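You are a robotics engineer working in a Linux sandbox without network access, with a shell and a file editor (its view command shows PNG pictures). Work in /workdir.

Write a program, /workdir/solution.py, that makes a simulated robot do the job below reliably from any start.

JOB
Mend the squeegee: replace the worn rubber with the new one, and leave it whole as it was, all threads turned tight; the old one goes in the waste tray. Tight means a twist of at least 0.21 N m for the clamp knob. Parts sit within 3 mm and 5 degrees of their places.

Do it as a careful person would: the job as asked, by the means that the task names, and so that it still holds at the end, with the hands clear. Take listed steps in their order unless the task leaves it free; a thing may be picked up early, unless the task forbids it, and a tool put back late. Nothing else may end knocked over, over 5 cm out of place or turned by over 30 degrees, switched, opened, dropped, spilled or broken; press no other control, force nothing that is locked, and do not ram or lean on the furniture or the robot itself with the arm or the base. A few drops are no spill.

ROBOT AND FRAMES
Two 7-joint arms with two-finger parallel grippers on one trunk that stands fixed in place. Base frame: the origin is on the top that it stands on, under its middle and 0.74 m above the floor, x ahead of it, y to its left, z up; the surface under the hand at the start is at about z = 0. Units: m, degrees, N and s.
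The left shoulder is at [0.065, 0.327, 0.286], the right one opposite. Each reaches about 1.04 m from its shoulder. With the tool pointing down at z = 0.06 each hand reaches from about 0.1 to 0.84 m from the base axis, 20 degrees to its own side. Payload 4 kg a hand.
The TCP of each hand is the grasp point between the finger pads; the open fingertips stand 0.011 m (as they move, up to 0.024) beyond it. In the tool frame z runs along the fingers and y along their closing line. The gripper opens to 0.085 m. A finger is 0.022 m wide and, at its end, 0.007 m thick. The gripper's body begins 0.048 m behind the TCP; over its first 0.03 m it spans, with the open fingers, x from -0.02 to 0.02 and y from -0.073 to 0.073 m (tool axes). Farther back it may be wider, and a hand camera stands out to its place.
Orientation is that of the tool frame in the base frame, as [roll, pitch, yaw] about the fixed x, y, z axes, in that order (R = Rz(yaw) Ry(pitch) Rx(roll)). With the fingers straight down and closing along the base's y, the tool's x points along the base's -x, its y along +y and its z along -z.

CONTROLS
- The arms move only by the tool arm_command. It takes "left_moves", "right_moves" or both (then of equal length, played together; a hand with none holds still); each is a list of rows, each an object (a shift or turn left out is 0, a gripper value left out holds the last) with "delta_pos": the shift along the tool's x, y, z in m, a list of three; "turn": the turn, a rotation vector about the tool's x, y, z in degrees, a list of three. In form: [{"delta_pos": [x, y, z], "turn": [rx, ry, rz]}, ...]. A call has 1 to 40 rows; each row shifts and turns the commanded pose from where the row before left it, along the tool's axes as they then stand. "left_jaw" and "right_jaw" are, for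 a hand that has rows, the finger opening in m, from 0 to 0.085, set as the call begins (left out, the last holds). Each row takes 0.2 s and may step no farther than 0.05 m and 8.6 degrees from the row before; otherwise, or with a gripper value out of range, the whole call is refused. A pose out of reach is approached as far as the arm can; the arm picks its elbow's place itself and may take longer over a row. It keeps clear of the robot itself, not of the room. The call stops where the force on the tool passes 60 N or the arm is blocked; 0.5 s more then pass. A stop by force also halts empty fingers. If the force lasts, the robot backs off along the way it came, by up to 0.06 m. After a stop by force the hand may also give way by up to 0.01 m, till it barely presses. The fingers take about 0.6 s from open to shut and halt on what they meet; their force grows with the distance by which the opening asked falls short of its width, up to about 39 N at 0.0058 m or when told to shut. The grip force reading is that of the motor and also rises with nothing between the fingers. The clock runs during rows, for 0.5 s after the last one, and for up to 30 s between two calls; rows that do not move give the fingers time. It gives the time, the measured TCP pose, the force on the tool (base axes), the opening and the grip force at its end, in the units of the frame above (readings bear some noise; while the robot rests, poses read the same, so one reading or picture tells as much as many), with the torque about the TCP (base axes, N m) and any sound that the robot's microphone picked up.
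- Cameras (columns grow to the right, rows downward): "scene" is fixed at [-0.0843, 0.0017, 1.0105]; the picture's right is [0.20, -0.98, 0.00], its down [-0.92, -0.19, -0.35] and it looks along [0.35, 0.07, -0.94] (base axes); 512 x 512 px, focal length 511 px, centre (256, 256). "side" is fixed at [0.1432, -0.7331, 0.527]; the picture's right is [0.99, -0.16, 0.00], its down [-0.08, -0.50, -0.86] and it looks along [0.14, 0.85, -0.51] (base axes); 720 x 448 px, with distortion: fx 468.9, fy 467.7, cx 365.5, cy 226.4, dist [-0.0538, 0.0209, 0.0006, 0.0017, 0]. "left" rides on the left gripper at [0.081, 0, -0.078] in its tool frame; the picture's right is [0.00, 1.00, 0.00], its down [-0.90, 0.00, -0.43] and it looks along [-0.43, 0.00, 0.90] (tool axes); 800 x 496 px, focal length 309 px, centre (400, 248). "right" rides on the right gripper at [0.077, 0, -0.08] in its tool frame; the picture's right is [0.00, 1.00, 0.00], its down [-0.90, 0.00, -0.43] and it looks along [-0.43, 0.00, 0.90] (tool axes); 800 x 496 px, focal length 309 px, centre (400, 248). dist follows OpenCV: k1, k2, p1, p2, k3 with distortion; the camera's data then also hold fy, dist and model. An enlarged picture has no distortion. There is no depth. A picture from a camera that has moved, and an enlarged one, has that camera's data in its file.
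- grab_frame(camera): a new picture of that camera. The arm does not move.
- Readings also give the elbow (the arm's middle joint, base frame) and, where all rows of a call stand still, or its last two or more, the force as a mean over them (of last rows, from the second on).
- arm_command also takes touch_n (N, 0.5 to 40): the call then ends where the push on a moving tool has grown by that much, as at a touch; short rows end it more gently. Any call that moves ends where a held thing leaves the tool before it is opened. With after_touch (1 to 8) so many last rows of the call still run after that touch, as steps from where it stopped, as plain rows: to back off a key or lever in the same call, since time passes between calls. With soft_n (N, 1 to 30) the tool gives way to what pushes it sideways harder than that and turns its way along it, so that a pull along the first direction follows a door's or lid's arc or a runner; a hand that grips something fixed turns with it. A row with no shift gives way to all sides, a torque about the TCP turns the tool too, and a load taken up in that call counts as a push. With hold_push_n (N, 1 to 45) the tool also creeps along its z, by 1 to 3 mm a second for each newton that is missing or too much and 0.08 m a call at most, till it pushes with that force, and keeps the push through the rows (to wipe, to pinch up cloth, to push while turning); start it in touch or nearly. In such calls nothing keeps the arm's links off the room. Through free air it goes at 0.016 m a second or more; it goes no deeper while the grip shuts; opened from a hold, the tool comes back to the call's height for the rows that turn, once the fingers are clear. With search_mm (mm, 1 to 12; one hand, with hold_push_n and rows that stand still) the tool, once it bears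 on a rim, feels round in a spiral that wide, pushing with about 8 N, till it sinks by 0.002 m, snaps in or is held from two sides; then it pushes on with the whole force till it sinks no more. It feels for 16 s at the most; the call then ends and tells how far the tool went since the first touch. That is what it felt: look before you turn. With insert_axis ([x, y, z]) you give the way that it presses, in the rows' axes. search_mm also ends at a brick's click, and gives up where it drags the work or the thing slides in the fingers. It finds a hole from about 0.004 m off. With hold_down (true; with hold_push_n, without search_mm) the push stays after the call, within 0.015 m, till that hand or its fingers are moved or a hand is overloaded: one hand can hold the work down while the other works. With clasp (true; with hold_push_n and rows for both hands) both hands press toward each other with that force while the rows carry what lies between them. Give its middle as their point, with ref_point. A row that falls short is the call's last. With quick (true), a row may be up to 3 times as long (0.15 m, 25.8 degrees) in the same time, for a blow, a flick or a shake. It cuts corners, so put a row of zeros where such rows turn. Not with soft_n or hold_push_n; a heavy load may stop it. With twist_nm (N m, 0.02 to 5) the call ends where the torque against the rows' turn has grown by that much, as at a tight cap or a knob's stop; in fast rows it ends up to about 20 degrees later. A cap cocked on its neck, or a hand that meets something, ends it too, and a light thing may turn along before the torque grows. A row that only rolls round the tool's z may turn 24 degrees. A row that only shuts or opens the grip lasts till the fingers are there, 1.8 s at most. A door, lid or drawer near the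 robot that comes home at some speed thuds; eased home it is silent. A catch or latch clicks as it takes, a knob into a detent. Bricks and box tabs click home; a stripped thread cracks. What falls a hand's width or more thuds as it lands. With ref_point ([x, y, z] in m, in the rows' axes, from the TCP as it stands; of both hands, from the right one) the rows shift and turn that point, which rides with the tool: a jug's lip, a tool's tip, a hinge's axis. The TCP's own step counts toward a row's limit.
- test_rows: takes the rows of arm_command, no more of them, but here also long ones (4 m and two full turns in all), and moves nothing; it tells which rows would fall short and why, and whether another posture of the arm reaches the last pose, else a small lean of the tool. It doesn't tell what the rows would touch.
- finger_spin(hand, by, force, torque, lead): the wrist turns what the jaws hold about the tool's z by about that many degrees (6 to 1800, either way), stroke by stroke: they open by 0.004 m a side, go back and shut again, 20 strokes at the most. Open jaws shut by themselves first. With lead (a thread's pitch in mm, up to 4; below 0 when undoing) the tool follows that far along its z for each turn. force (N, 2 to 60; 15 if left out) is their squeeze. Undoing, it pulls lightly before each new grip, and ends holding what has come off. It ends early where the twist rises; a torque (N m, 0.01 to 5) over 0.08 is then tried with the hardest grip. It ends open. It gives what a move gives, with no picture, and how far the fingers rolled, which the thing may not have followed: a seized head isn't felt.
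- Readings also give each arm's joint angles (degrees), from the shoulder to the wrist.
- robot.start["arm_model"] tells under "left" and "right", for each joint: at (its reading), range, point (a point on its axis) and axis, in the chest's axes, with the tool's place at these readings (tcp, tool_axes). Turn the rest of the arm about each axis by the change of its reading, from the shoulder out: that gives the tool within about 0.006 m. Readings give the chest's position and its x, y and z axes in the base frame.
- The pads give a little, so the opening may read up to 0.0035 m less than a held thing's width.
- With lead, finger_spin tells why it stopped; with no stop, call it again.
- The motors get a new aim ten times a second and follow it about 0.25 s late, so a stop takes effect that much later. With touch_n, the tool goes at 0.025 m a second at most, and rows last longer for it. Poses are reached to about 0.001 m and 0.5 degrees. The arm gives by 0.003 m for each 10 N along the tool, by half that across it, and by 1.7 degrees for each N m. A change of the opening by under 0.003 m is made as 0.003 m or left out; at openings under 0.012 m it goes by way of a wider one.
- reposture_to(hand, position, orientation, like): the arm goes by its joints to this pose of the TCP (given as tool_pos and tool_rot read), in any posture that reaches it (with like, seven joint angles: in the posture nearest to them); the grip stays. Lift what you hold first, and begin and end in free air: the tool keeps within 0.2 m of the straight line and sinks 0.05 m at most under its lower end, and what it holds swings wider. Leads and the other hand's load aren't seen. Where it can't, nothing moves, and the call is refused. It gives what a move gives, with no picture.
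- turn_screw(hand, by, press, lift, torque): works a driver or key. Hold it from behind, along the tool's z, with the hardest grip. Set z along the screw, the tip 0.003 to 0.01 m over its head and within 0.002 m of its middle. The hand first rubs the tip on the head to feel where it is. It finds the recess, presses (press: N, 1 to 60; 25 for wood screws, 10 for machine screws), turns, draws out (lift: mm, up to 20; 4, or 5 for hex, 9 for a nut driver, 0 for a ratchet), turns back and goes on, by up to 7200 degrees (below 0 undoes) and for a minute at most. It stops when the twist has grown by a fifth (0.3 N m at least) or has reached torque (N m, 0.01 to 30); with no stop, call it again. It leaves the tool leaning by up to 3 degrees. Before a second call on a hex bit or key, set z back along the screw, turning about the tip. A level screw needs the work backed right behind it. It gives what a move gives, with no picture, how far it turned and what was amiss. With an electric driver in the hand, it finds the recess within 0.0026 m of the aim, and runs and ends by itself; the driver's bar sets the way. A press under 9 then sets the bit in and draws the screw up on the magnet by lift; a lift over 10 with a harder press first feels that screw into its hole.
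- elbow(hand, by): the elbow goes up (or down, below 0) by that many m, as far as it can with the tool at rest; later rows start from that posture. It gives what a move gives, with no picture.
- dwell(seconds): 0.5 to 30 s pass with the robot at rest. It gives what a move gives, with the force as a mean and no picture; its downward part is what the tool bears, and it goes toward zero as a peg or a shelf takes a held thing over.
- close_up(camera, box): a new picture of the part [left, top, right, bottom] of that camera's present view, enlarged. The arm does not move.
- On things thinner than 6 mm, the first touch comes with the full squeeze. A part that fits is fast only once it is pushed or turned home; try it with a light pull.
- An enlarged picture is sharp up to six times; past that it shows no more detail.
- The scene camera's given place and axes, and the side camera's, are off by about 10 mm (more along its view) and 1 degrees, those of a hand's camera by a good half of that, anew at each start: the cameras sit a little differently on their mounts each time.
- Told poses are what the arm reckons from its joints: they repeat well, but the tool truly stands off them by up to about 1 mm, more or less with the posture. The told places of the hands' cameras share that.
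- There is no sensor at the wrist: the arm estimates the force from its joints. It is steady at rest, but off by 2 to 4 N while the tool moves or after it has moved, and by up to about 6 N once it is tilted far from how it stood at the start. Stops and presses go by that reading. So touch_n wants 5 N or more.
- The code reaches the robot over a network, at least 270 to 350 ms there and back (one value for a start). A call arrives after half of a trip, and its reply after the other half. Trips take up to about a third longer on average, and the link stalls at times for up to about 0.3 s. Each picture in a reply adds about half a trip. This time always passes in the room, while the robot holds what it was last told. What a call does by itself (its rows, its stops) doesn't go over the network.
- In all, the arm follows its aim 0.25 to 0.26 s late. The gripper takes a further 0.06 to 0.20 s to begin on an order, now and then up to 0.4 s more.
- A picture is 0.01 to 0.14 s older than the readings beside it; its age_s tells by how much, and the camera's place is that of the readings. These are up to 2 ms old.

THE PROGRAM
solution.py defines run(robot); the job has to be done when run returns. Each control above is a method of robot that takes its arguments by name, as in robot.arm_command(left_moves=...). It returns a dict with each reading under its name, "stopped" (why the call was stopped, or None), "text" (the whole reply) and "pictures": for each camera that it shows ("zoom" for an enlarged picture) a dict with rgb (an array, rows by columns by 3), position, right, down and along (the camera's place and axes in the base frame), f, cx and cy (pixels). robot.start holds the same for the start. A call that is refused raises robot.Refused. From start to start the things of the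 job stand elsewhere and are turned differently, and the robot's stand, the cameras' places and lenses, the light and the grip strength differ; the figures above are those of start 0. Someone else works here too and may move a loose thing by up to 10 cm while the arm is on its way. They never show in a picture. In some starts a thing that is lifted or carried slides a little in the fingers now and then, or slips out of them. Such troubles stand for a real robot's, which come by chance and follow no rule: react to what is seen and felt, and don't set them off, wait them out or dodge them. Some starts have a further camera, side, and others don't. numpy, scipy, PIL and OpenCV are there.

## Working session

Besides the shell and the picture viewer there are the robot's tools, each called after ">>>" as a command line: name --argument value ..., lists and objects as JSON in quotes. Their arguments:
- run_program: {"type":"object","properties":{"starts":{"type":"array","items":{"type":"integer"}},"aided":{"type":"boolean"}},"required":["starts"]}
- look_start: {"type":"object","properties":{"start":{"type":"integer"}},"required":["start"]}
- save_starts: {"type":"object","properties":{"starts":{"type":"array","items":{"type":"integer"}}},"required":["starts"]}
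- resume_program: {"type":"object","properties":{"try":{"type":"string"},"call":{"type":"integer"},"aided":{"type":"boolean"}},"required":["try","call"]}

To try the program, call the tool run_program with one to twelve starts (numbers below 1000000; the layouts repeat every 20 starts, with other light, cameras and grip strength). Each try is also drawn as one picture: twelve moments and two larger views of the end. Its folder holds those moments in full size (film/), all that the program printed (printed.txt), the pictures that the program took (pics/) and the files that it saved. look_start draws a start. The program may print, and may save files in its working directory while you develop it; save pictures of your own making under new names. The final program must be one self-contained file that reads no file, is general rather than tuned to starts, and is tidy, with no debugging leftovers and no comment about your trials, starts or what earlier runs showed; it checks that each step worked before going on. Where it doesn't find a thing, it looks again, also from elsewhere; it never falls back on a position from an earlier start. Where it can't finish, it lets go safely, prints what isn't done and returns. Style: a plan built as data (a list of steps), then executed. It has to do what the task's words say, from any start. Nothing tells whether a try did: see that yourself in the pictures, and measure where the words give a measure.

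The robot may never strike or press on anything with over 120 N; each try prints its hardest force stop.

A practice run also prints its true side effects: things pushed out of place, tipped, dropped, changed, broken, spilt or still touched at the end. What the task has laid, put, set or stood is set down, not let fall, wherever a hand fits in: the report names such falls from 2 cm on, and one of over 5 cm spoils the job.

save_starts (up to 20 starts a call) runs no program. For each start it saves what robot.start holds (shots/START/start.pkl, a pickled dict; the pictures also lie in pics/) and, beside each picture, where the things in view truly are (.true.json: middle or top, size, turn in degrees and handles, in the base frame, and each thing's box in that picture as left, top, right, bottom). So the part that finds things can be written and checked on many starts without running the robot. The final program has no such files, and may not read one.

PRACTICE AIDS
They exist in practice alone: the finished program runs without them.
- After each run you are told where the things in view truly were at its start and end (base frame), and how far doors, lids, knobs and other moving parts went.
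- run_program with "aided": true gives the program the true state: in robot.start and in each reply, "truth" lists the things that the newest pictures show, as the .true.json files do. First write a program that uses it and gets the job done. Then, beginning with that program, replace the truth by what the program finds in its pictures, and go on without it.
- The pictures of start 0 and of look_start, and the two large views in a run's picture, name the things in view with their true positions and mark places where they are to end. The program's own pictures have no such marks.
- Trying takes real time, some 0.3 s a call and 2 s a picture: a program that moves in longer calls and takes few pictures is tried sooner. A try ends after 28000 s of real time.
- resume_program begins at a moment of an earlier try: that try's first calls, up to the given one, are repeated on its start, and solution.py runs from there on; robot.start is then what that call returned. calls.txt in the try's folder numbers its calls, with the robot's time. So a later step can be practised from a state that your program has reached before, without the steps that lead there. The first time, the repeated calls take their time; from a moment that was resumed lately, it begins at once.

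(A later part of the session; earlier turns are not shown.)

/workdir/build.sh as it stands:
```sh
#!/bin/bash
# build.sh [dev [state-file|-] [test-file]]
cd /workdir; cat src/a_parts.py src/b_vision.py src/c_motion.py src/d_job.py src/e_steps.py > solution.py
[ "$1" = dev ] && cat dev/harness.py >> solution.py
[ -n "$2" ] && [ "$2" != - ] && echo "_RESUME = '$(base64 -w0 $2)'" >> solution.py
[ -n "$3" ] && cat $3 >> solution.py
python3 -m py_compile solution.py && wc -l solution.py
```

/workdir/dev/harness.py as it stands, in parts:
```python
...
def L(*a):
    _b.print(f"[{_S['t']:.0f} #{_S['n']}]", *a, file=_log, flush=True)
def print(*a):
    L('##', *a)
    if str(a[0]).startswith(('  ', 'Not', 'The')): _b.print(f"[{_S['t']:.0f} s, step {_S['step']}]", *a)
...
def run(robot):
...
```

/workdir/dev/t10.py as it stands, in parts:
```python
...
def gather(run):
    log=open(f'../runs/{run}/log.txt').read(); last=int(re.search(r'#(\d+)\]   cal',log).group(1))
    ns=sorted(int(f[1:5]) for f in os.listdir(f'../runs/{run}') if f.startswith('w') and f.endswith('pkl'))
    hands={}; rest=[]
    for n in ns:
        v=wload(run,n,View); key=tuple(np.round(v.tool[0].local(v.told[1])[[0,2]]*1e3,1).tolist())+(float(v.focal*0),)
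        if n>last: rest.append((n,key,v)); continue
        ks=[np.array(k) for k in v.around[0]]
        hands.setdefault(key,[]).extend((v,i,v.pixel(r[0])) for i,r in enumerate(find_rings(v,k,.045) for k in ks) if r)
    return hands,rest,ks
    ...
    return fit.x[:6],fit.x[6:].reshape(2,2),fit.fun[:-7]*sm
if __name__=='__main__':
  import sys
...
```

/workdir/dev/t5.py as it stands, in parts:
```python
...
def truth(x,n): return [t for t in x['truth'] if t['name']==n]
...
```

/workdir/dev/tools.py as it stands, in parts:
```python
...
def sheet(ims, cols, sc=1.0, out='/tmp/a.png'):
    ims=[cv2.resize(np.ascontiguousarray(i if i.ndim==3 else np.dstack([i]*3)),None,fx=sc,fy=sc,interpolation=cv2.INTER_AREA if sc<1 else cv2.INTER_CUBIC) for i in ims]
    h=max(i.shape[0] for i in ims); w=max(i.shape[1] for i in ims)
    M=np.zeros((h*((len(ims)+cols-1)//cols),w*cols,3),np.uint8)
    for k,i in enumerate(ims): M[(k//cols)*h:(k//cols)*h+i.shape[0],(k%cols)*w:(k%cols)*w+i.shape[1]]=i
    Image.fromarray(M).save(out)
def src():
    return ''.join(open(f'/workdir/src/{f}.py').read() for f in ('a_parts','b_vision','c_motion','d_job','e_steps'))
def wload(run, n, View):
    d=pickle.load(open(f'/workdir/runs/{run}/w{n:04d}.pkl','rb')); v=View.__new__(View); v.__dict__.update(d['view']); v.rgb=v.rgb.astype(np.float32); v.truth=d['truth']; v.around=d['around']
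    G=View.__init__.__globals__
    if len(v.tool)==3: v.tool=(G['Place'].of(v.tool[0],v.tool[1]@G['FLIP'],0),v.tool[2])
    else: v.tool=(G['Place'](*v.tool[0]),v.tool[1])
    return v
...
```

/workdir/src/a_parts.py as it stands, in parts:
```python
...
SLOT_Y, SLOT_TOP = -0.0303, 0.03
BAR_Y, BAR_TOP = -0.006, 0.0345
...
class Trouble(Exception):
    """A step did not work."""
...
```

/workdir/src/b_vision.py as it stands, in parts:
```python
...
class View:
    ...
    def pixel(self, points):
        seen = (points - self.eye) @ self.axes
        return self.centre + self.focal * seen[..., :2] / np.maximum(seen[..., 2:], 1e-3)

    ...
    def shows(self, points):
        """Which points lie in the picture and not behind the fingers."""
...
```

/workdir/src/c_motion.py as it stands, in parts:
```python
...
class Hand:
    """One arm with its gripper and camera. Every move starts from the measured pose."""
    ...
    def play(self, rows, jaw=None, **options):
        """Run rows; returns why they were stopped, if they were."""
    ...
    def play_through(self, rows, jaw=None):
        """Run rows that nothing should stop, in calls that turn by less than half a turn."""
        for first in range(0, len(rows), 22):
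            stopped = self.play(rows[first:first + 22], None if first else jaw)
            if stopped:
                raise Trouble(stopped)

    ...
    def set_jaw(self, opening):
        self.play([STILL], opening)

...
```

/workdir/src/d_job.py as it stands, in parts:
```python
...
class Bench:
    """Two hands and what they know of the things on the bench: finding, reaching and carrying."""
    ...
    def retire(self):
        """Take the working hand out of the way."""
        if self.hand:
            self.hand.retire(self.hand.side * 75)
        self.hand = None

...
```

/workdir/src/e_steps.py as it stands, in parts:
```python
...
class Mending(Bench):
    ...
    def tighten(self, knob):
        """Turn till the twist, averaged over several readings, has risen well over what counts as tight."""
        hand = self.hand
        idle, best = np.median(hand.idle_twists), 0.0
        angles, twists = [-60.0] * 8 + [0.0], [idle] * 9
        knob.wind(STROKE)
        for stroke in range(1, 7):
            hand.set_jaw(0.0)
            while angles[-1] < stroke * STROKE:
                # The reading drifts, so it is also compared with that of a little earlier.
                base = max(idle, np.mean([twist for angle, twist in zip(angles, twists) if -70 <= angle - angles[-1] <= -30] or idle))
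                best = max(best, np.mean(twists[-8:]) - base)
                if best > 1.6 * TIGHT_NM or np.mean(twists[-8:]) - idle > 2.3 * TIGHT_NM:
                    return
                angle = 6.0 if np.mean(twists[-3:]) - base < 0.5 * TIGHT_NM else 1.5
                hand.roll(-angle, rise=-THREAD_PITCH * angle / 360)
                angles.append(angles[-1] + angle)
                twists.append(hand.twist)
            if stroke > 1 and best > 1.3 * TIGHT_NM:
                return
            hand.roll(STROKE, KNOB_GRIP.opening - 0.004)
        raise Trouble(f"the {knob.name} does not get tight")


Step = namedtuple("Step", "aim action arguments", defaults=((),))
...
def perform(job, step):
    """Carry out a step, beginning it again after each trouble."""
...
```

View /tmp/a.png

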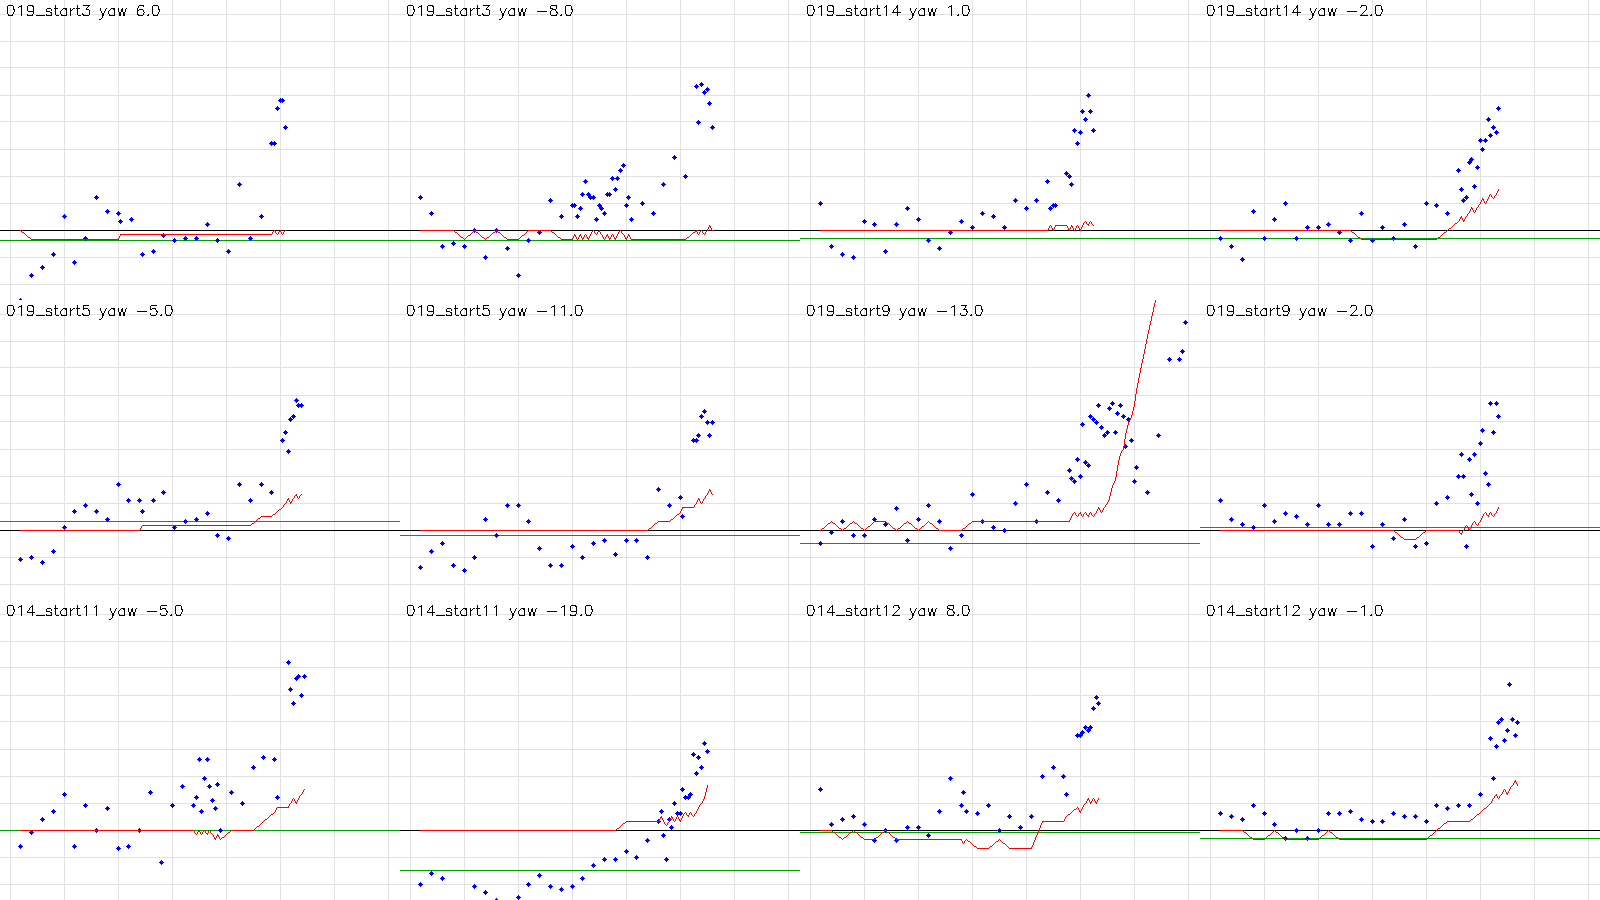

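```bash
cd /workdir && for f in runs/*/log.txt; do grep -H -B3 -A4 "left the tool" $f | grep -E "left the tool|in hand|sight|spot" | cut -c1-230; done; grep -l "left the tool\|slipped" runs/*/printed.txt; grep -H "does not lie as expected" -B3 runs/*/log.txt | cut -c1-200
```

```text
runs/011_start0/log.txt-[529 #235]   in hand d=0.8 w=0.048 [-6.3  0.1 13.5] worn rubber at [289.3 110.7  32.5] yaw 89.7 pitch 1.1 ERR [0.3 1.7 2.5] -0.3 tilt 0
runs/011_start0/log.txt:[534 #237]   > arm_command stopped in row 7 (left hand): the held thing left the tool; the commanded pose is now the measured one
runs/011_start0/log.txt:[534 #237] ##   the left hand was stopped: stopped in row 7 (left hand): the held thing left the tool; the commanded pose is now the measured one
runs/011_start0/log.txt-[540 #243]   sight waste tray waste tray at [ 231.2 -190.    30. ] yaw 100.0 pitch 0.0 ERR [-0.8  1.  -0. ] 0.0 tilt 0
runs/011_start0/log.txt-[545 #247]   sight worn rubber worn rubber at [261.9  -1.8  36.3] yaw 94.0 pitch 3.0 ERR [-0.1  0.2 -1.7] -0.0 tilt 2
runs/011_start0/log.txt-[550 #251]   sight worn rubber NONE
runs/011_start7/log.txt-[426 #174]   in hand d=0.7 w=0.0141 [-7.4  0.2 27. ] clamp bar at [590.8  12.9  34. ] yaw 0.1 pitch 0.2 ERR [ 0.8 -0.1 -0.5] 0.1 tilt 0
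runs/011_start7/log.txt:[430 #176]   > arm_command stopped in row 5 (right hand): the held thing left the tool; the commanded pose is now the measured one
runs/011_start7/log.txt:[430 #176] ##   the right hand was stopped: stopped in row 5 (right hand): the held thing left the tool; the commanded pose is now the measured one
runs/011_start7/log.txt-[436 #182]   sight clamp bar clamp bar at [571.9 -95.8  19.4] yaw 165.1 pitch 3.0 ERR [-4.1  0.2 12.9] 0.1 tilt 177
runs/011_start7/log.txt-[441 #186]   sight clamp bar clamp bar at [576.5 -96.6  19.4] yaw 164.6 pitch 0.0 ERR [ 0.5 -0.6 12.9] -0.4 tilt 177
runs/013_start18/log.txt-[515 #250]   sight clamp bar at [192.8  10.    5. ] ypr -89.5 0.0 0.0 ERR [-0.2  1.  -0.5] 0.5 tilt 0
runs/013_start18/log.txt-[520 #254]   in hand w=0.0139 [  8.9  -0.2 -26.6] [0.2 0.2 0.1] clamp bar at [192.8   9.6   4.2] ypr -89.4 0.2 0.1 ERR [-0.2  0.6 -1.3] 0.6 tilt 0
runs/013_start18/log.txt:[524 #256]   > arm_command stopped in row 5 (right hand): the held thing left the tool; the commanded pose is now the measured one
runs/013_start18/log.txt-[526 #259]   sight clamp bar at [222.2  10.8   5. ] ypr -89.1 0.0 0.0 ERR [ 0.2 -0.2 -0.5] -0.1 tilt 0
runs/014_start3/log.txt-[1277 #758]   sight clamp bar at [242.  106.9   5. ] ypr -90.1 0.0 0.0 ERR [ 2.  -0.1 -0.5] -0.1 tilt 0
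runs/014_start3/log.txt-[1283 #762]   in hand w=0.0141 [ 10.8  -0.3 -26.2] [-180.1   -0.5   -0. ] clamp bar at [244.2 107.2   5.1] ypr -90.2 -0.2 0.1 ERR [ 2.2  0.2 -0.4] -0.2 tilt 0
runs/014_start3/log.txt:[1288 #764]   > arm_command stopped in row 9 (left hand): the held thing left the tool; the commanded pose is now the measured one
runs/014_start3/log.txt-[1290 #767]   sight clamp bar at [326.8 106.1  34.5] ypr -90.1 0.0 0.0 ERR [1.8 0.1 0. ] -0.1 tilt 0
runs/014_start3/log.txt-[1675 #1039]   sight clamp bar at [242.2  56.9   5. ] ypr -90.1 0.0 0.0 ERR [ 1.2 -0.1 -0.5] -0.1 tilt 0
runs/014_start3/log.txt-[1680 #1043]   in hand w=0.0141 [ 10.1  -0.3 -26.1] [-180.2    0.1   -0.1] clamp bar at [244.   57.1   5. ] ypr -90.3 -0.2 0.3 ERR [ 1.   0.2 -0.5] -0.3 tilt 0
runs/014_start3/log.txt:[1685 #1045]   > arm_command stopped in row 11 (left hand): the held thing left the tool; the commanded pose is now the measured one
runs/014_start3/log.txt-[1688 #1048]   spot clamp bar NONE
runs/014_start3/log.txt-[1688 #1048]   sight clamp bar NONE
runs/014_start3/log.txt-[1691 #1051]   spot clamp bar at [191.2 163.8   5. ] ypr -179.8 -0.0 -0.0 ASKEW ERR [ 1.2 -1.2 -0.5] 0.2 tilt 0
runs/019_start3/log.txt-[418 #184]   sight clamp bar at [364.  108.3  34.5] ypr -89.9 0.0 0.0 ERR [-0.  -0.7  0. ] 0.1 tilt 0
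runs/019_start3/log.txt-[425 #189]   in hand w=0.0141 [  8.6  -0.3 -26.4] [-0.1  0.4  0. ] clamp bar at [364.2 108.3  34. ] ypr -89.6 0.2 0.0 ERR [ 0.2 -0.7 -0.5] 0.4 tilt 0
runs/019_start3/log.txt:[427 #190]   > arm_command stopped in row 5 (right hand): the held thing left the tool; the commanded pose is now the measured one
runs/019_start3/log.txt-[431 #194]   sight clamp bar at [363.7 107.8  34.5] ypr -89.6 0.0 0.0 ERR [-0.3 -0.2  0. ] 0.4 tilt 0
runs/009_start7/printed.txt
runs/011_start0/printed.txt
runs/011_start7/printed.txt
runs/013_start18/printed.txt
runs/014_start3/printed.txt
runs/019_start3/printed.txt
runs/014_start12/log.txt-[381 #183]   state 7 throw_out_worn
runs/014_start12/log.txt-[381 #184]   choose left cost 14.1 ([339.0, -99.0, 45.0], 90, 20, 0) ([293.0, -385.0, 29.0], 93, 20, 0)
runs/014_start12/log.txt-[386 #187]   sight waste tray at [ 297.  -415.6   30. ] ypr -87.4 0.0 0.0 ERR [-1.  -0.6 -0. ] -0.4 tilt 0
runs/014_start12/log.txt:[386 #187] ##    the waste tray does not lie as expected
--
runs/019_start9/log.txt-[565 #276]   stud [378.1 -56.7  49. ] [ 0.8 -0.4  0. ]
runs/019_start9/log.txt-[565 #276]   holder [370.2   9.5   0. ] -90.03 [([0.37, 0.009, 0.032], -90.0)]
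runs/019_start9/log.txt-[570 #280]   sight clamp bar at [256.2  71.2   5. ] ypr -91.3 0.0 0.0 ERR [ 0.2  0.2 -0.5] -0.3 tilt 0
runs/019_start9/log.txt:[570 #280] ##    the clamp bar does not lie as expected
```

```bash
cd /workdir && sed -i 's/if best > 1.6 \* TIGHT_NM or/if best > 1.5 * TIGHT_NM or/' src/e_steps.py && cat > dev/test_drop.py <<'EOF'

ATTEMPTS = 6
_D = dict(armed=False, rng=np.random.default_rng())
_old_carry = Bench.carry
def _carry(job, part, put):
    if not _D['armed']: return _old_carry(job, part, put)
    _D['armed'] = False
    hand, calls = job.hand, []
    def move(*poses, step=0.04, **k):
        calls.append(1)
        if len(calls) == 1: return Hand.move(hand, *poses, step=step, **k)
        rows = hand.rows(poses, step); k = int(_D['rng'].integers(0, max(len(rows) - 2, 1)))
        if k: hand.play_through(rows[:k])
        L('DROP', part.name, k, len(rows), hand.pose.p * 1e3)
        try: hand.play(rows[k:k + 4], hand.opening + 0.008)
        except Trouble: pass
        hand.set_jaw(0.0)
        hand.opening = 0.0
        raise Trouble('TEST drop')
    hand.move = move
    try: _old_carry(job, part, put)
    finally: del hand.move
Bench.carry = _carry
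def _go(job, action, *a, drop=True):
    _D['armed'] = drop
    L('STEP', action.__name__, getattr(a[0], 'name', '') if a else '')
    ok = perform(job, Step('', action, a))
    if not ok:
        print('Not done', action.__name__); job.retire(); raise SystemError('test failed')
def _TEST(job):
    k1, k2 = job.knobs
    for a in (job.find_squeegee, job.calibrate, job.find_supplies): _go(job, a, drop=False)
    _go(job, job.take_off, k1); _go(job, job.take_off, k2); _go(job, job.clear_away, job.bar)
    _go(job, job.throw_out_worn); _go(job, job.seat, job.new, SLOT_Y, SLOT_TOP); _go(job, job.seat, job.bar, BAR_Y, BAR_TOP)
    for _ in range(2):
        _go(job, job.clear_away, job.bar); _go(job, job.seat, job.bar, BAR_Y, BAR_TOP)
    for k in (k1, k2, k1):
        _go(job, job.put_on, k); _go(job, job.clear_away, k)
    job.retire()
EOF
./build.sh dev - dev/test_drop.py
```

```text
1585 solution.py
```

>>> run_program --starts '[1,2,4,6]' --aided true

```text
start 1: the program ran to its end; ended at 2139 s after 1303 calls; force stops 0; side effects: none; picture: runs/020_start1/film.png
truly, at the start (base frame, m): new rubber middle [0.316, 0.317, 0.019], turned -113.0 degrees; clamp bar middle [0.364, 0.01, 0.04], turned -90.0 degrees; clamp knob middle [0.378, 0.076, 0.045], turned -90.0 degrees; clamp knob middle [0.378, -0.056, 0.045], turned -90.0 degrees; worn rubber middle [0.34, 0.01, 0.025], turned -90.0 degrees; waste top [0.355, -0.339, 0.004], turned -109.0 degrees; squeegee leaflet middle [0.612, -0.05, 0.133], turned -101.0 degrees; squeegee holder middle [0.37, 0.01, 0.032], turned -90.0 degrees; waste tray middle [0.355, -0.339, 0.015], turned -109.0 degrees; ribbed rest middle [0.316, 0.317, 0.007], turned -113.0 degrees; carton middle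 [0.72, -0.45, 0.04], turned -85.0 degrees
truly, at the end (base frame, m): new rubber middle [0.34, 0.01, 0.025], turned -90.0 degrees; clamp bar middle [0.364, 0.009, 0.04], turned -90.0 degrees; clamp knob middle [0.153, 0.072, 0.013], turned 70.0 degrees; clamp knob middle [0.234, -0.144, 0.013], turned -10.0 degrees; worn rubber middle [0.355, -0.339, 0.009], turned -109.0 degrees; waste top [0.355, -0.34, 0.004], turned -109.0 degrees
[240 s, step 4]    TEST drop
[434 s, step 5]    TEST drop
[578 s, step 5]    the second knob was not found
[657 s, step 5]    the second knob does not lie as expected
[690 s, step 5]    the second knob does not lie as expected
[744 s, step 6]    TEST drop
[820 s, step 7]    TEST drop
[902 s, step 8]    TEST drop
[950 s, step 9]    the clamp bar does not lie as expected
[985 s, step 9]    TEST drop
[1030 s, step 10]    TEST drop
[1086 s, step 11]    TEST drop
[1141 s, step 12]    TEST drop
[1196 s, step 13]    TEST drop
[1252 s, step 14]    TEST drop
[1395 s, step 14]    the first knob was not found
[1540 s, step 14]    the first knob was not found
[1686 s, step 14]    the first knob was not found
[1832 s, step 14]    the first knob was not found
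[1978 s, step 14]    the first knob was not found
[2124 s, step 14]    the first knob was not found
[2127 s, step 14] Not done put_on
Traceback (most recent call last):
  File "solution.py", line 1542, in run
    elif _TEST: _TEST(Mending(robot))
                ~~~~~^^^^^^^^^^^^^^^^
  File "solution.py", line 1584, in _TEST
    _go(job, job.put_on, k); _go(job, job.clear_away, k)
    ~~~^^^^^^^^^^^^^^^^^^^^
  File "solution.py", line 1575, in _go
    print('Not done', action.__name__); job.retire(); raise SystemError('test failed')
                                                      ^^^^^^^^^^^^^^^^^^^^^^^^^^^^^^^^
SystemError: test failed

real 2028 robot 2138.9

start 2: the program ran to its end; ended at 1618 s after 1033 calls; force stops 0; side effects: none; picture: runs/020_start2/film.png
truly, at the start (base frame, m): new rubber middle [0.231, 0.309, 0.019], turned -112.0 degrees; clamp bar middle [0.314, 0.06, 0.04], turned -90.0 degrees; clamp knob middle [0.328, 0.126, 0.045], turned -90.0 degrees; clamp knob middle [0.328, -0.006, 0.045], turned -90.0 degrees; worn rubber middle [0.29, 0.06, 0.025], turned -90.0 degrees; waste top [0.391, -0.296, 0.004], turned -85.0 degrees; squeegee leaflet middle [0.543, 0.152, 0.133], turned -91.0 degrees; waste tray middle [0.391, -0.296, 0.015], turned -85.0 degrees; squeegee holder middle [0.32, 0.06, 0.032], turned -90.0 degrees; ribbed rest middle [0.231, 0.309, 0.007], turned -112.0 degrees
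truly, at the end (base frame, m): new rubber middle [0.29, 0.06, 0.025], turned -90.0 degrees; clamp bar middle [0.313, 0.061, 0.04], turned -90.0 degrees; clamp knob middle [0.201, 0.135, 0.011], turned -46.0 degrees; clamp knob middle [0.184, 0.11, 0.018], turned -38.0 degrees; worn rubber middle [0.391, -0.293, 0.009], turned -85.0 degrees; waste top [0.391, -0.296, 0.004], turned -85.0 degrees
[240 s, step 4]    TEST drop
[423 s, step 5]    TEST drop
[481 s, step 6]    TEST drop
[542 s, step 7]    TEST drop
[625 s, step 8]    TEST drop
[706 s, step 9]    TEST drop
[760 s, step 10]    TEST drop
[835 s, step 11]    TEST drop
[882 s, step 12]    TEST drop
[959 s, step 13]    TEST drop
[1008 s, step 14]    the first knob does not lie as expected
[1036 s, step 14]    TEST drop
[1094 s, step 15]    TEST drop
[1156 s, step 16]    TEST drop
[1248 s, step 16]    the second knob does not lie as expected
[1344 s, step 16]    the second knob does not lie as expected
[1436 s, step 16]    the second knob does not lie as expected
[1525 s, step 16]    the second knob does not lie as expected
[1617 s, step 16]    the second knob does not lie as expected
[1617 s, step 16] Not done put_on
Traceback (most recent call last):
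  File "solution.py", line 1542, in run
    elif _TEST: _TEST(Mending(robot))
                ~~~~~^^^^^^^^^^^^^^^^
  File "solution.py", line 1584, in _TEST
    _go(job, job.put_on, k); _go(job, job.clear_away, k)
    ~~~^^^^^^^^^^^^^^^^^^^^
  File "solution.py", line 1575, in _go
    print('Not done', action.__name__); job.retire(); raise SystemError('test failed')
                                                      ^^^^^^^^^^^^^^^^^^^^^^^^^^^^^^^^
SystemError: test failed

real 1640 robot 1617.4

start 4: the program ran to its end; ended at 418 s after 243 calls; force stops 0; side effects: none; picture: runs/020_start4/film.png
truly, at the start (base frame, m): new rubber middle [0.392, 0.301, 0.019], turned -54.0 degrees; clamp bar middle [0.364, -0.04, 0.04], turned -90.0 degrees; clamp knob middle [0.378, 0.026, 0.045], turned -90.0 degrees; clamp knob middle [0.378, -0.106, 0.045], turned -90.0 degrees; worn rubber middle [0.34, -0.04, 0.025], turned -90.0 degrees; waste top [0.286, -0.376, 0.004], turned -58.0 degrees; squeegee leaflet middle [0.582, -0.104, 0.133], turned -99.0 degrees; squeegee holder middle [0.37, -0.04, 0.032], turned -90.0 degrees; ribbed rest middle [0.392, 0.301, 0.007], turned -54.0 degrees; waste tray middle [0.286, -0.376, 0.015], turned -58.0 degrees
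truly, at the end (base frame, m): new rubber middle [0.392, 0.301, 0.019], turned -54.0 degrees; clamp bar middle [0.364, -0.04, 0.04], turned -90.0 degrees; clamp knob middle [0.198, -0.004, 0.015], turned 130.0 degrees; clamp knob middle [0.378, -0.106, 0.045], turned -90.0 degrees; worn rubber middle [0.34, -0.04, 0.025], turned -90.0 degrees; waste top [0.286, -0.376, 0.004], turned -58.0 degrees
[239 s, step 4]    TEST drop
[264 s, step 4]    the first knob does not lie as expected
[320 s, step 4]    the first knob does not lie as expected
[339 s, step 4]    the first knob does not lie as expected
[373 s, step 4]    the first knob does not lie as expected
[402 s, step 4]    the first knob does not lie as expected
[405 s, step 4] Not done new
Traceback (most recent call last):
  File "solution.py", line 1542, in run
    elif _TEST: _TEST(Mending(robot))
                ~~~~~^^^^^^^^^^^^^^^^
  File "solution.py", line 1579, in _TEST
    _go(job, job.take_off, k1); _go(job, job.take_off, k2); _go(job, job.clear_away, job.bar)
    ~~~^^^^^^^^^^^^^^^^^^^^^^^
  File "solution.py", line 1575, in _go
    print('Not done', action.__name__); job.retire(); raise SystemError('test failed')
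                                                      ^^^^^^^^^^^^^^^^^^^^^^^^^^^^^^^^
SystemError: test failed

real 427 robot 418.0

start 6: the program ran to its end; ended at 540 s after 295 calls; force stops 0; side effects: none; picture: runs/020_start6/film.png
truly, at the start (base frame, m): new rubber middle [0.287, 0.347, 0.019], turned -119.0 degrees; clamp bar middle [0.364, 0.06, 0.04], turned -90.0 degrees; clamp knob middle [0.378, 0.126, 0.045], turned -90.0 degrees; clamp knob middle [0.378, -0.006, 0.045], turned -90.0 degrees; worn rubber middle [0.34, 0.06, 0.025], turned -90.0 degrees; waste top [0.288, -0.287, 0.004], turned -117.0 degrees; squeegee holder middle [0.37, 0.06, 0.032], turned -90.0 degrees; squeegee leaflet middle [0.666, 0.08, 0.133], turned -76.0 degrees; ribbed rest middle [0.287, 0.347, 0.007], turned -119.0 degrees; waste tray middle [0.288, -0.287, 0.015], turned -117.0 degrees
truly, at the end (base frame, m): new rubber middle [0.287, 0.347, 0.019], turned -119.0 degrees; clamp bar middle [0.364, 0.059, 0.04], turned -90.0 degrees; clamp knob middle [0.251, 0.101, 0.011], turned 38.0 degrees; clamp knob middle [0.365, 0.016, 0.049], turned 35.0 degrees; worn rubber middle [0.341, 0.059, 0.025], turned -90.0 degrees; waste top [0.288, -0.287, 0.004], turned -117.0 degrees
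[240 s, step 4]    TEST drop
[429 s, step 5]    TEST drop
[458 s, step 5]    the second knob does not lie as expected
[474 s, step 5]    the second knob does not lie as expected
[492 s, step 5]    the second knob does not lie as expected
[509 s, step 5]    the second knob does not lie as expected
[526 s, step 5]    the second knob does not lie as expected
[529 s, step 5] Not done new
Traceback (most recent call last):
  File "solution.py", line 1542, in run
    elif _TEST: _TEST(Mending(robot))
                ~~~~~^^^^^^^^^^^^^^^^
  File "solution.py", line 1579, in _TEST
    _go(job, job.take_off, k1); _go(job, job.take_off, k2); _go(job, job.clear_away, job.bar)
                                ~~~^^^^^^^^^^^^^^^^^^^^^^^
  File "solution.py", line 1575, in _go
    print('Not done', action.__name__); job.retire(); raise SystemError('test failed')
                                                      ^^^^^^^^^^^^^^^^^^^^^^^^^^^^^^^^
SystemError: test failed

real 632 robot 540.1
```

```bash
cd /workdir && echo == 4; awk '/DROP/,0' runs/020_start4/log.txt | grep -vE "rolls|retired|state" | cut -c1-210 | head -50; echo == 6; awk '/DROP second/,0' runs/020_start6/log.txt | grep -vE "rolls|retired|state"| cut -c1-210 | head -30; echo == 1;  awk '/DROP second/,/STEP clear/' runs/020_start1/log.txt | grep -vE "rolls|retired|state"| cut -c1-210 | head -70
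```

```text
== 4
[236 #114] DROP first knob 4 11 [332.8  56.8  75.8]
[239 #116] ##    TEST drop
[249 #124]   sight first knob NONE
[253 #128]   spot first knob at [215.8  -1.   21. ] ypr 0.0 0.0 0.0 ASKEW ERR [-116.2  -58.   -44.5] -33.0 tilt 0
[253 #129]   choose left cost 1.1 ([216.0, -1.0, 32.0], 100, 0, 0) ([241.0, -10.0, 32.0], 100, 0, 0)
[264 #137]   sight first knob at [211.4  -0.6  -0.5] ypr -93.1 180.0 0.0 ASKEW ERR [-120.6  -57.6  -45. ] 53.9 tilt 0
[264 #137] ##    the first knob does not lie as expected
[268 #140]   choose left cost 3.5 ([210.0, -2.0, 26.0], 40, -5, 0) ([205.0, 2.0, 24.0], 40, 65, 0)
[280 #148]   sight first knob at [211.9  -1.   -1.1] ypr -158.9 180.0 0.0 ASKEW ERR [-120.1  -58.   -45.6] -11.9 tilt 0
[284 #150]   lower [ 0.2 -0.4  2.2] [ 0.1  0.2 -0.2] [60, 38, -13, 120, 29, 27, 43]
[287 #152]   in hand w=0.0307 [ -1.    0.4 -25.7] [-199.   175.4    1.3] first knob at [211.9  -1.   -1.1] ypr -158.9 180.0 0.0 ASKEW ERR [ 0.9  1.  -1.6] 74.1 tilt 180
[292 #154]   in hand w=0.0307 [ -1.    0.4 -25.7] [-199.   175.4    1.3] first knob at [186.7 -13.9  29.8] ypr -147.0 111.3 17.3 ASKEW ERR [ 0.3 -0.6 -0.6] 84.0 tilt 110
[294 #155]   settle [-0.3  0.1 -0.1] [ 0.1 -0.1 -0.1]
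[297 #156]   > arm_command stopped in row 11 (left hand): touch
[297 #156]   lower [-0.2 -0.   4.1] [ 0.1  0.3 -0.1] [-17, 90, -60, 112, 17, 37, 104]
[307 #164]   sight first knob NONE
[314 #169]   spot first knob NONE
[320 #173]   spot first knob at [193.   -2.5  21. ] ypr 0.0 0.0 0.0 ASKEW ERR [-5.   1.5 -4.5] 50.0 tilt 90
[320 #173] ##    the first knob does not lie as expected
[323 #176]   choose left cost 1.3 ([193.0, -3.0, 32.0], 100, 0, 0) ([241.0, -10.0, 32.0], 100, 0, 0)
[334 #184]   sight first knob NONE
[339 #189]   spot first knob at [196.7  -7.1  21. ] ypr 0.0 0.0 0.0 ASKEW ERR [-1.3 -3.1 -4.5] 50.0 tilt 90
[339 #189] ##    the first knob does not lie as expected
[342 #192]   choose left cost 1.2 ([197.0, -7.0, 32.0], 100, 0, 0) ([241.0, -20.0, 32.0], 100, 0, 0)
[353 #200]   sight first knob NONE
[358 #205]   spot first knob NONE
[364 #209]   spot first knob NONE
[373 #214]   spot first knob at [194.6  -5.2  21. ] ypr 0.0 0.0 0.0 ASKEW ERR [-3.4 -1.2 -4.5] 50.0 tilt 90
[373 #214] ##    the first knob does not lie as expected
[376 #217]   choose left cost 1.2 ([195.0, -5.0, 32.0], 0, 0, 0) ([241.0, -10.0, 32.0], 0, 0, 0)
[386 #224]   sight first knob NONE
[390 #228]   spot first knob NONE
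[396 #232]   spot first knob NONE
[402 #236]   spot first knob at [205.8  -1.2  21. ] ypr 0.0 0.0 0.0 ASKEW ERR [ 7.8  2.8 -4.5] 50.0 tilt 90
[402 #236] ##    the first knob does not lie as expected
[405 #238] ## Not done new
[418 #243] Traceback (most recent call last):
  File "solution.py", line 1542, in run
    elif _TEST: _TEST(Mending(robot))
                ~~~~~^^^^^^^^^^^^^^^^
  File "solution.py", line 1579, in _TEST
    _go(job, job.take_off, k1); _go(job, job.take_off, k2); _go(job, job.clear_away, job.bar)
    ~~~^^^^^^^^^^^^^^^^^^^^^^^
  File "solution.py", line 1575, in _go
    print('Not done', action.__name__); job.retire(); raise SystemError('test failed')
                                                      ^^^^^^^^^^^^^^^^^^^^^^^^^^^^^^^^
SystemError: test failed

== 6
[426 #205] DROP second knob 0 16 [377.7  -7.1  90.8]
[429 #207] ##    TEST drop
[439 #215]   sight second knob NONE
[443 #219]   spot second knob at [374.5  14.4  21. ] ypr 0.0 0.0 0.0 ASKEW ERR [  9.5  -1.6 -38.5] -35.0 tilt 90
[443 #220]   choose right cost 8.6 ([374.0, 14.0, 32.0], 0, 0, 0) ([231.0, 171.0, 32.0], 0, 0, 0)
[454 #228]   sight second knob NONE
[458 #232]   spot second knob at [370.   19.1  21. ] ypr 0.0 0.0 0.0 ASKEW ERR [  5.    3.1 -38.5] -35.0 tilt 90
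[458 #232] ##    the second knob does not lie as expected
[461 #235]   choose right cost 8.6 ([370.0, 19.0, 32.0], 0, 0, 0) ([231.0, 171.0, 32.0], 0, 0, 0)
[470 #242]   sight second knob NONE
[474 #246]   spot second knob at [370.5  17.9  21. ] ypr 0.0 0.0 0.0 ASKEW ERR [  5.5   1.9 -38.5] -35.0 tilt 90
[474 #246] ##    the second knob does not lie as expected
[477 #249]   choose right cost 8.6 ([371.0, 18.0, 32.0], 0, 0, 0) ([231.0, 171.0, 32.0], 0, 0, 0)
[488 #256]   sight second knob NONE
[492 #260]   spot second knob at [370.6  18.1  21. ] ypr 0.0 0.0 0.0 ASKEW ERR [  5.6   2.1 -38.5] -35.0 tilt 90
[492 #260] ##    the second knob does not lie as expected
[495 #263]   choose right cost 8.6 ([371.0, 18.0, 32.0], 0, 0, 0) ([231.0, 171.0, 32.0], 0, 0, 0)
[505 #270]   sight second knob NONE
[509 #274]   spot second knob at [370.6  18.4  21. ] ypr 0.0 0.0 0.0 ASKEW ERR [  5.6   2.4 -38.5] -35.0 tilt 90
[509 #274] ##    the second knob does not lie as expected
[512 #277]   choose right cost 8.6 ([371.0, 18.0, 32.0], 0, 0, 0) ([231.0, 171.0, 32.0], 0, 0, 0)
[522 #284]   sight second knob NONE
[526 #288]   spot second knob at [370.3  18.2  21. ] ypr 0.0 0.0 0.0 ASKEW ERR [  5.3   2.2 -38.5] -35.0 tilt 90
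[526 #288] ##    the second knob does not lie as expected
[529 #290] ## Not done new
[540 #295] Traceback (most recent call last):
  File "solution.py", line 1542, in run
    elif _TEST: _TEST(Mending(robot))
                ~~~~~^^^^^^^^^^^^^^^^
  File "solution.py", line 1579, in _TEST
== 1
[431 #209] DROP second knob 1 15 [362.9 -57.1  90.3]
[434 #211] ##    TEST drop
[444 #219]   sight second knob NONE
[448 #223]   spot second knob NONE
[454 #227]   spot second knob NONE
[460 #231]   spot second knob NONE
[488 #244]   spot second knob NONE
[495 #248]   spot second knob NONE
[501 #252]   spot second knob NONE
[512 #258]   spot second knob NONE
[528 #266]   spot second knob NONE
[534 #270]   spot second knob NONE
[540 #274]   spot second knob NONE
[566 #287]   spot second knob NONE
[572 #291]   spot second knob NONE
[578 #295]   spot second knob NONE
[578 #295] ##    the second knob was not found
[578 #296]   choose left cost 8.2 ([305.0, -54.0, 32.0], 0, 0, 0) ([250.0, -150.0, 32.0], 0, 0, 0)
[589 #304]   sight second knob NONE
[593 #308]   spot second knob NONE
[599 #312]   spot second knob NONE
[605 #316]   spot second knob NONE
[632 #329]   spot second knob NONE
[638 #333]   spot second knob NONE
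[644 #337]   spot second knob NONE
[657 #343]   spot second knob at [ 192.6 -169.3   21. ] ypr 0.0 0.0 0.0 ASKEW ERR [ 1.6 -2.3 -2.5] 11.0 tilt 39
[657 #343] ##    the second knob does not lie as expected
[657 #344]   choose left cost 1.8 ([193.0, -169.0, 32.0], 180, 0, 0) ([230.0, -150.0, 32.0], 180, 0, 0)
[680 #356]   sight second knob NONE
[684 #360]   spot second knob NONE
[690 #364]   spot second knob at [ 186.7 -173.4   21. ] ypr 0.0 0.0 0.0 ASKEW ERR [-4.3 -6.4 -2.5] 11.0 tilt 39
[690 #364] ##    the second knob does not lie as expected
[693 #367]   choose left cost 1.8 ([187.0, -173.0, 32.0], 80, 0, 0) ([230.0, -150.0, 32.0], 80, 0, 0)
[703 #375]   sight second knob at [ 186.9 -173.5   21. ] ypr 0.0 0.0 0.0 ERR [-4.1 -6.5 -2.5] 11.0 tilt 39
[707 #377]   lower [ 0.4  0.1 -0.2] [-0.   0.1  0.1] [64, 49, -20, 90, 21, 44, 8]
[710 #380]   in hand w=0.0329 [ -1.2   1.5 -10.7] [-80.   -0.1   0.1] second knob at [ 185.6 -174.3   21. ] ypr 0.0 0.0 0.0 ERR [-3.4 -7.3 -2.5] 10.0 tilt 40
[715 #384]   in hand w=0.0329 [ -1.2   1.6 -11.2] [-80.   -0.1   0.1] second knob at [ 229.1 -150.6   30.1] ypr 0.0 -0.1 -0.0 ERR [-3.9 -6.6 -2.4] 10.0 tilt 40
[719 #386]   settle [-0.5 -0.7 -0.3] [ 0.  -0.4  0.2]
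[722 #387]   > arm_command stopped in row 7 (left hand): touch
[722 #387]   lower [ 0.6 -0.2  3.5] [-0.   0.1  0.1] [58, 48, -20, 92, 22, 43, 12]
[726 #391]   sight second knob at [ 230.7 -149.7   21. ] ypr 0.0 0.0 0.0 ERR [-3.3 -5.7 -2.5] 10.0 tilt 39
[726 #391] STEP clear_away clamp bar
```

```bash
cd /workdir/dev && cat > t12.py <<'EOF'
from tools import *
import os,sys
exec(src())
def crops(run,lo,hi,size=.035,want=lambda t:t.get('tilt',0)>10):
    out=[]
    for f in sorted(os.listdir(f'../runs/{run}')):
        if f[0]=='w' and f.endswith('pkl') and lo<=int(f[1:5])<=hi:
            v=wload(run,int(f[1:5]),View)
            for t in v.truth['clamp knob']:
                c=np.array(t['centre'])
                if not want(t) or not v.shows(c[None])[0]: continue
                px=v.pixel(c); r=v.focal*size/np.linalg.norm(c-v.eye)
                M=np.array([[100/r,0,100-px[0]*100/r],[0,100/r,100-px[1]*100/r]])
                im=cv2.warpAffine(v.rgb,M,(200,200),flags=cv2.INTER_CUBIC)
                im=(255*(np.clip(im,0,255)/255)**.7).astype(np.uint8)
                cv2.putText(im,f"{run[4:]} {f[1:5]} t{t.get('tilt')}",(2,12),0,.42,(255,255,0)); out.append(im)
    return out
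if __name__=='__main__':
    ims=crops('020_start4',140,200)[:12]+crops('020_start6',208,245)[:8]+crops('020_start1',340,392)[:10]+crops('020_start1',760,800)[:4]+crops('020_start2',640,720)[:14]
    sheet(ims,8)
EOF
python3 t12.py; awk '/DROP second knob/{n++} n>=2' ../runs/020_start2/log.txt | grep -vE "rolls|retired|state"| cut -c1-210 | head -40;  awk '/DROP first knob/{n++} n>=2' ../runs/020_start1/log.txt | grep -vE "rolls|retired|state"| cut -c1-210 | head -8
```

```text
[1152 #754] DROP second knob 5 17 [180.9  83.7  62.5]
[1156 #756] ##    TEST drop
[1165 #764]   sight second knob NONE
[1169 #768]   spot second knob NONE
[1175 #772]   spot second knob NONE
[1181 #776]   spot second knob NONE
[1209 #789]   spot second knob NONE
[1216 #793]   spot second knob at [185.  111.1  21. ] ypr 0.0 0.0 0.0 ASKEW ERR [ 1.   1.1 -7.5] 38.0 tilt 123
[1227 #799]   choose right cost 1.9 ([185.0, 111.0, 32.0], -140, 0, 0) ([130.0, 112.0, 32.0], -140, 0, 0)
[1248 #811]   sight second knob at [184.6 115.2  -0.1] ypr 59.7 180.0 0.0 ASKEW ERR [ 0.6  5.2 -7.6] -82.3 tilt 123
[1248 #811] ##    the second knob does not lie as expected
[1251 #814]   > test_rows right hand would fall short: row 4, 5 (row 4: the arm would meet the robot's body; short by 0.025 m and 27.0 degrees; no clear posture reaches the last pose from here; it does with the
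[1251 #816]   > test_rows right hand would fall short: row 4, 5 (row 4: the arm would meet the robot's body; short by 0.026 m and 27.0 degrees; no clear posture reaches the last pose from here; it does with the
[1251 #818]   > test_rows right hand would fall short: row 4, 5 (row 4: the arm would meet the robot's body; short by 0.014 m and 18.0 degrees; no clear posture reaches the last pose from here; it does with the
[1251 #820]   > test_rows right hand would fall short: row 4, 5 (row 4: the arm would meet the robot's body; short by 0.053 m and 34.0 degrees; no clear posture reaches the last pose from here; it does with the
[1251 #822]   > test_rows right hand would fall short: row 3, 4 (row 3: the arm would meet the robot's body; short by 0.027 m and 26.0 degrees; no clear posture reaches the last pose from here; it does with the
[1251 #824]   choose right cost 3.7 ([189.0, 119.0, 25.0], -140, -15, 0) ([164.0, 185.0, 24.0], -160, 65, 0)
[1265 #832]   sight second knob at [186.7 114.4  14.6] ypr 58.5 180.0 0.0 ASKEW ERR [2.7 4.4 7.1] -83.5 tilt 123
[1273 #839]   sight second knob NONE
[1279 #844]   spot second knob NONE
[1285 #848]   spot second knob NONE
[1291 #852]   spot second knob NONE
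[1318 #865]   spot second knob NONE
[1325 #869]   spot second knob NONE
[1331 #873]   spot second knob NONE
[1344 #879]   spot second knob at [193.9 134.9  50. ] ypr 0.0 0.0 0.0 ASKEW ERR [-7.1 -0.1 28.5] 46.0 tilt 0
[1344 #879] ##    the second knob does not lie as expected
[1344 #880]   choose right cost 1.9 ([194.0, 135.0, 61.0], -180, 0, 0) ([130.0, 132.0, 32.0], -180, 0, 0)
[1367 #891]   sight second knob NONE
[1371 #895]   spot second knob NONE
[1377 #899]   spot second knob NONE
[1384 #903]   spot second knob NONE
[1411 #916]   spot second knob NONE
[1417 #920]   spot second knob NONE
[1423 #924]   spot second knob NONE
[1436 #930]   spot second knob at [193.9 134.9  50. ] ypr 0.0 0.0 0.0 ASKEW ERR [-7.1 -0.1 28.5] 46.0 tilt 0
[1436 #930] ##    the second knob does not lie as expected
[1436 #931]   choose right cost 1.9 ([194.0, 135.0, 61.0], -180, 0, 0) ([130.0, 132.0, 32.0], -180, 0, 0)
[1458 #942]   sight second knob NONE
[1461 #946]   spot second knob NONE
[1248 #780] DROP first knob 4 11 [298.3 129.2  73.4]
[1252 #782] ##    TEST drop
[1261 #790]   sight first knob NONE
[1265 #794]   spot first knob NONE
[1271 #798]   spot first knob NONE
[1277 #802]   spot first knob NONE
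[1303 #814]   spot first knob NONE
[1310 #818]   spot first knob NONE
```

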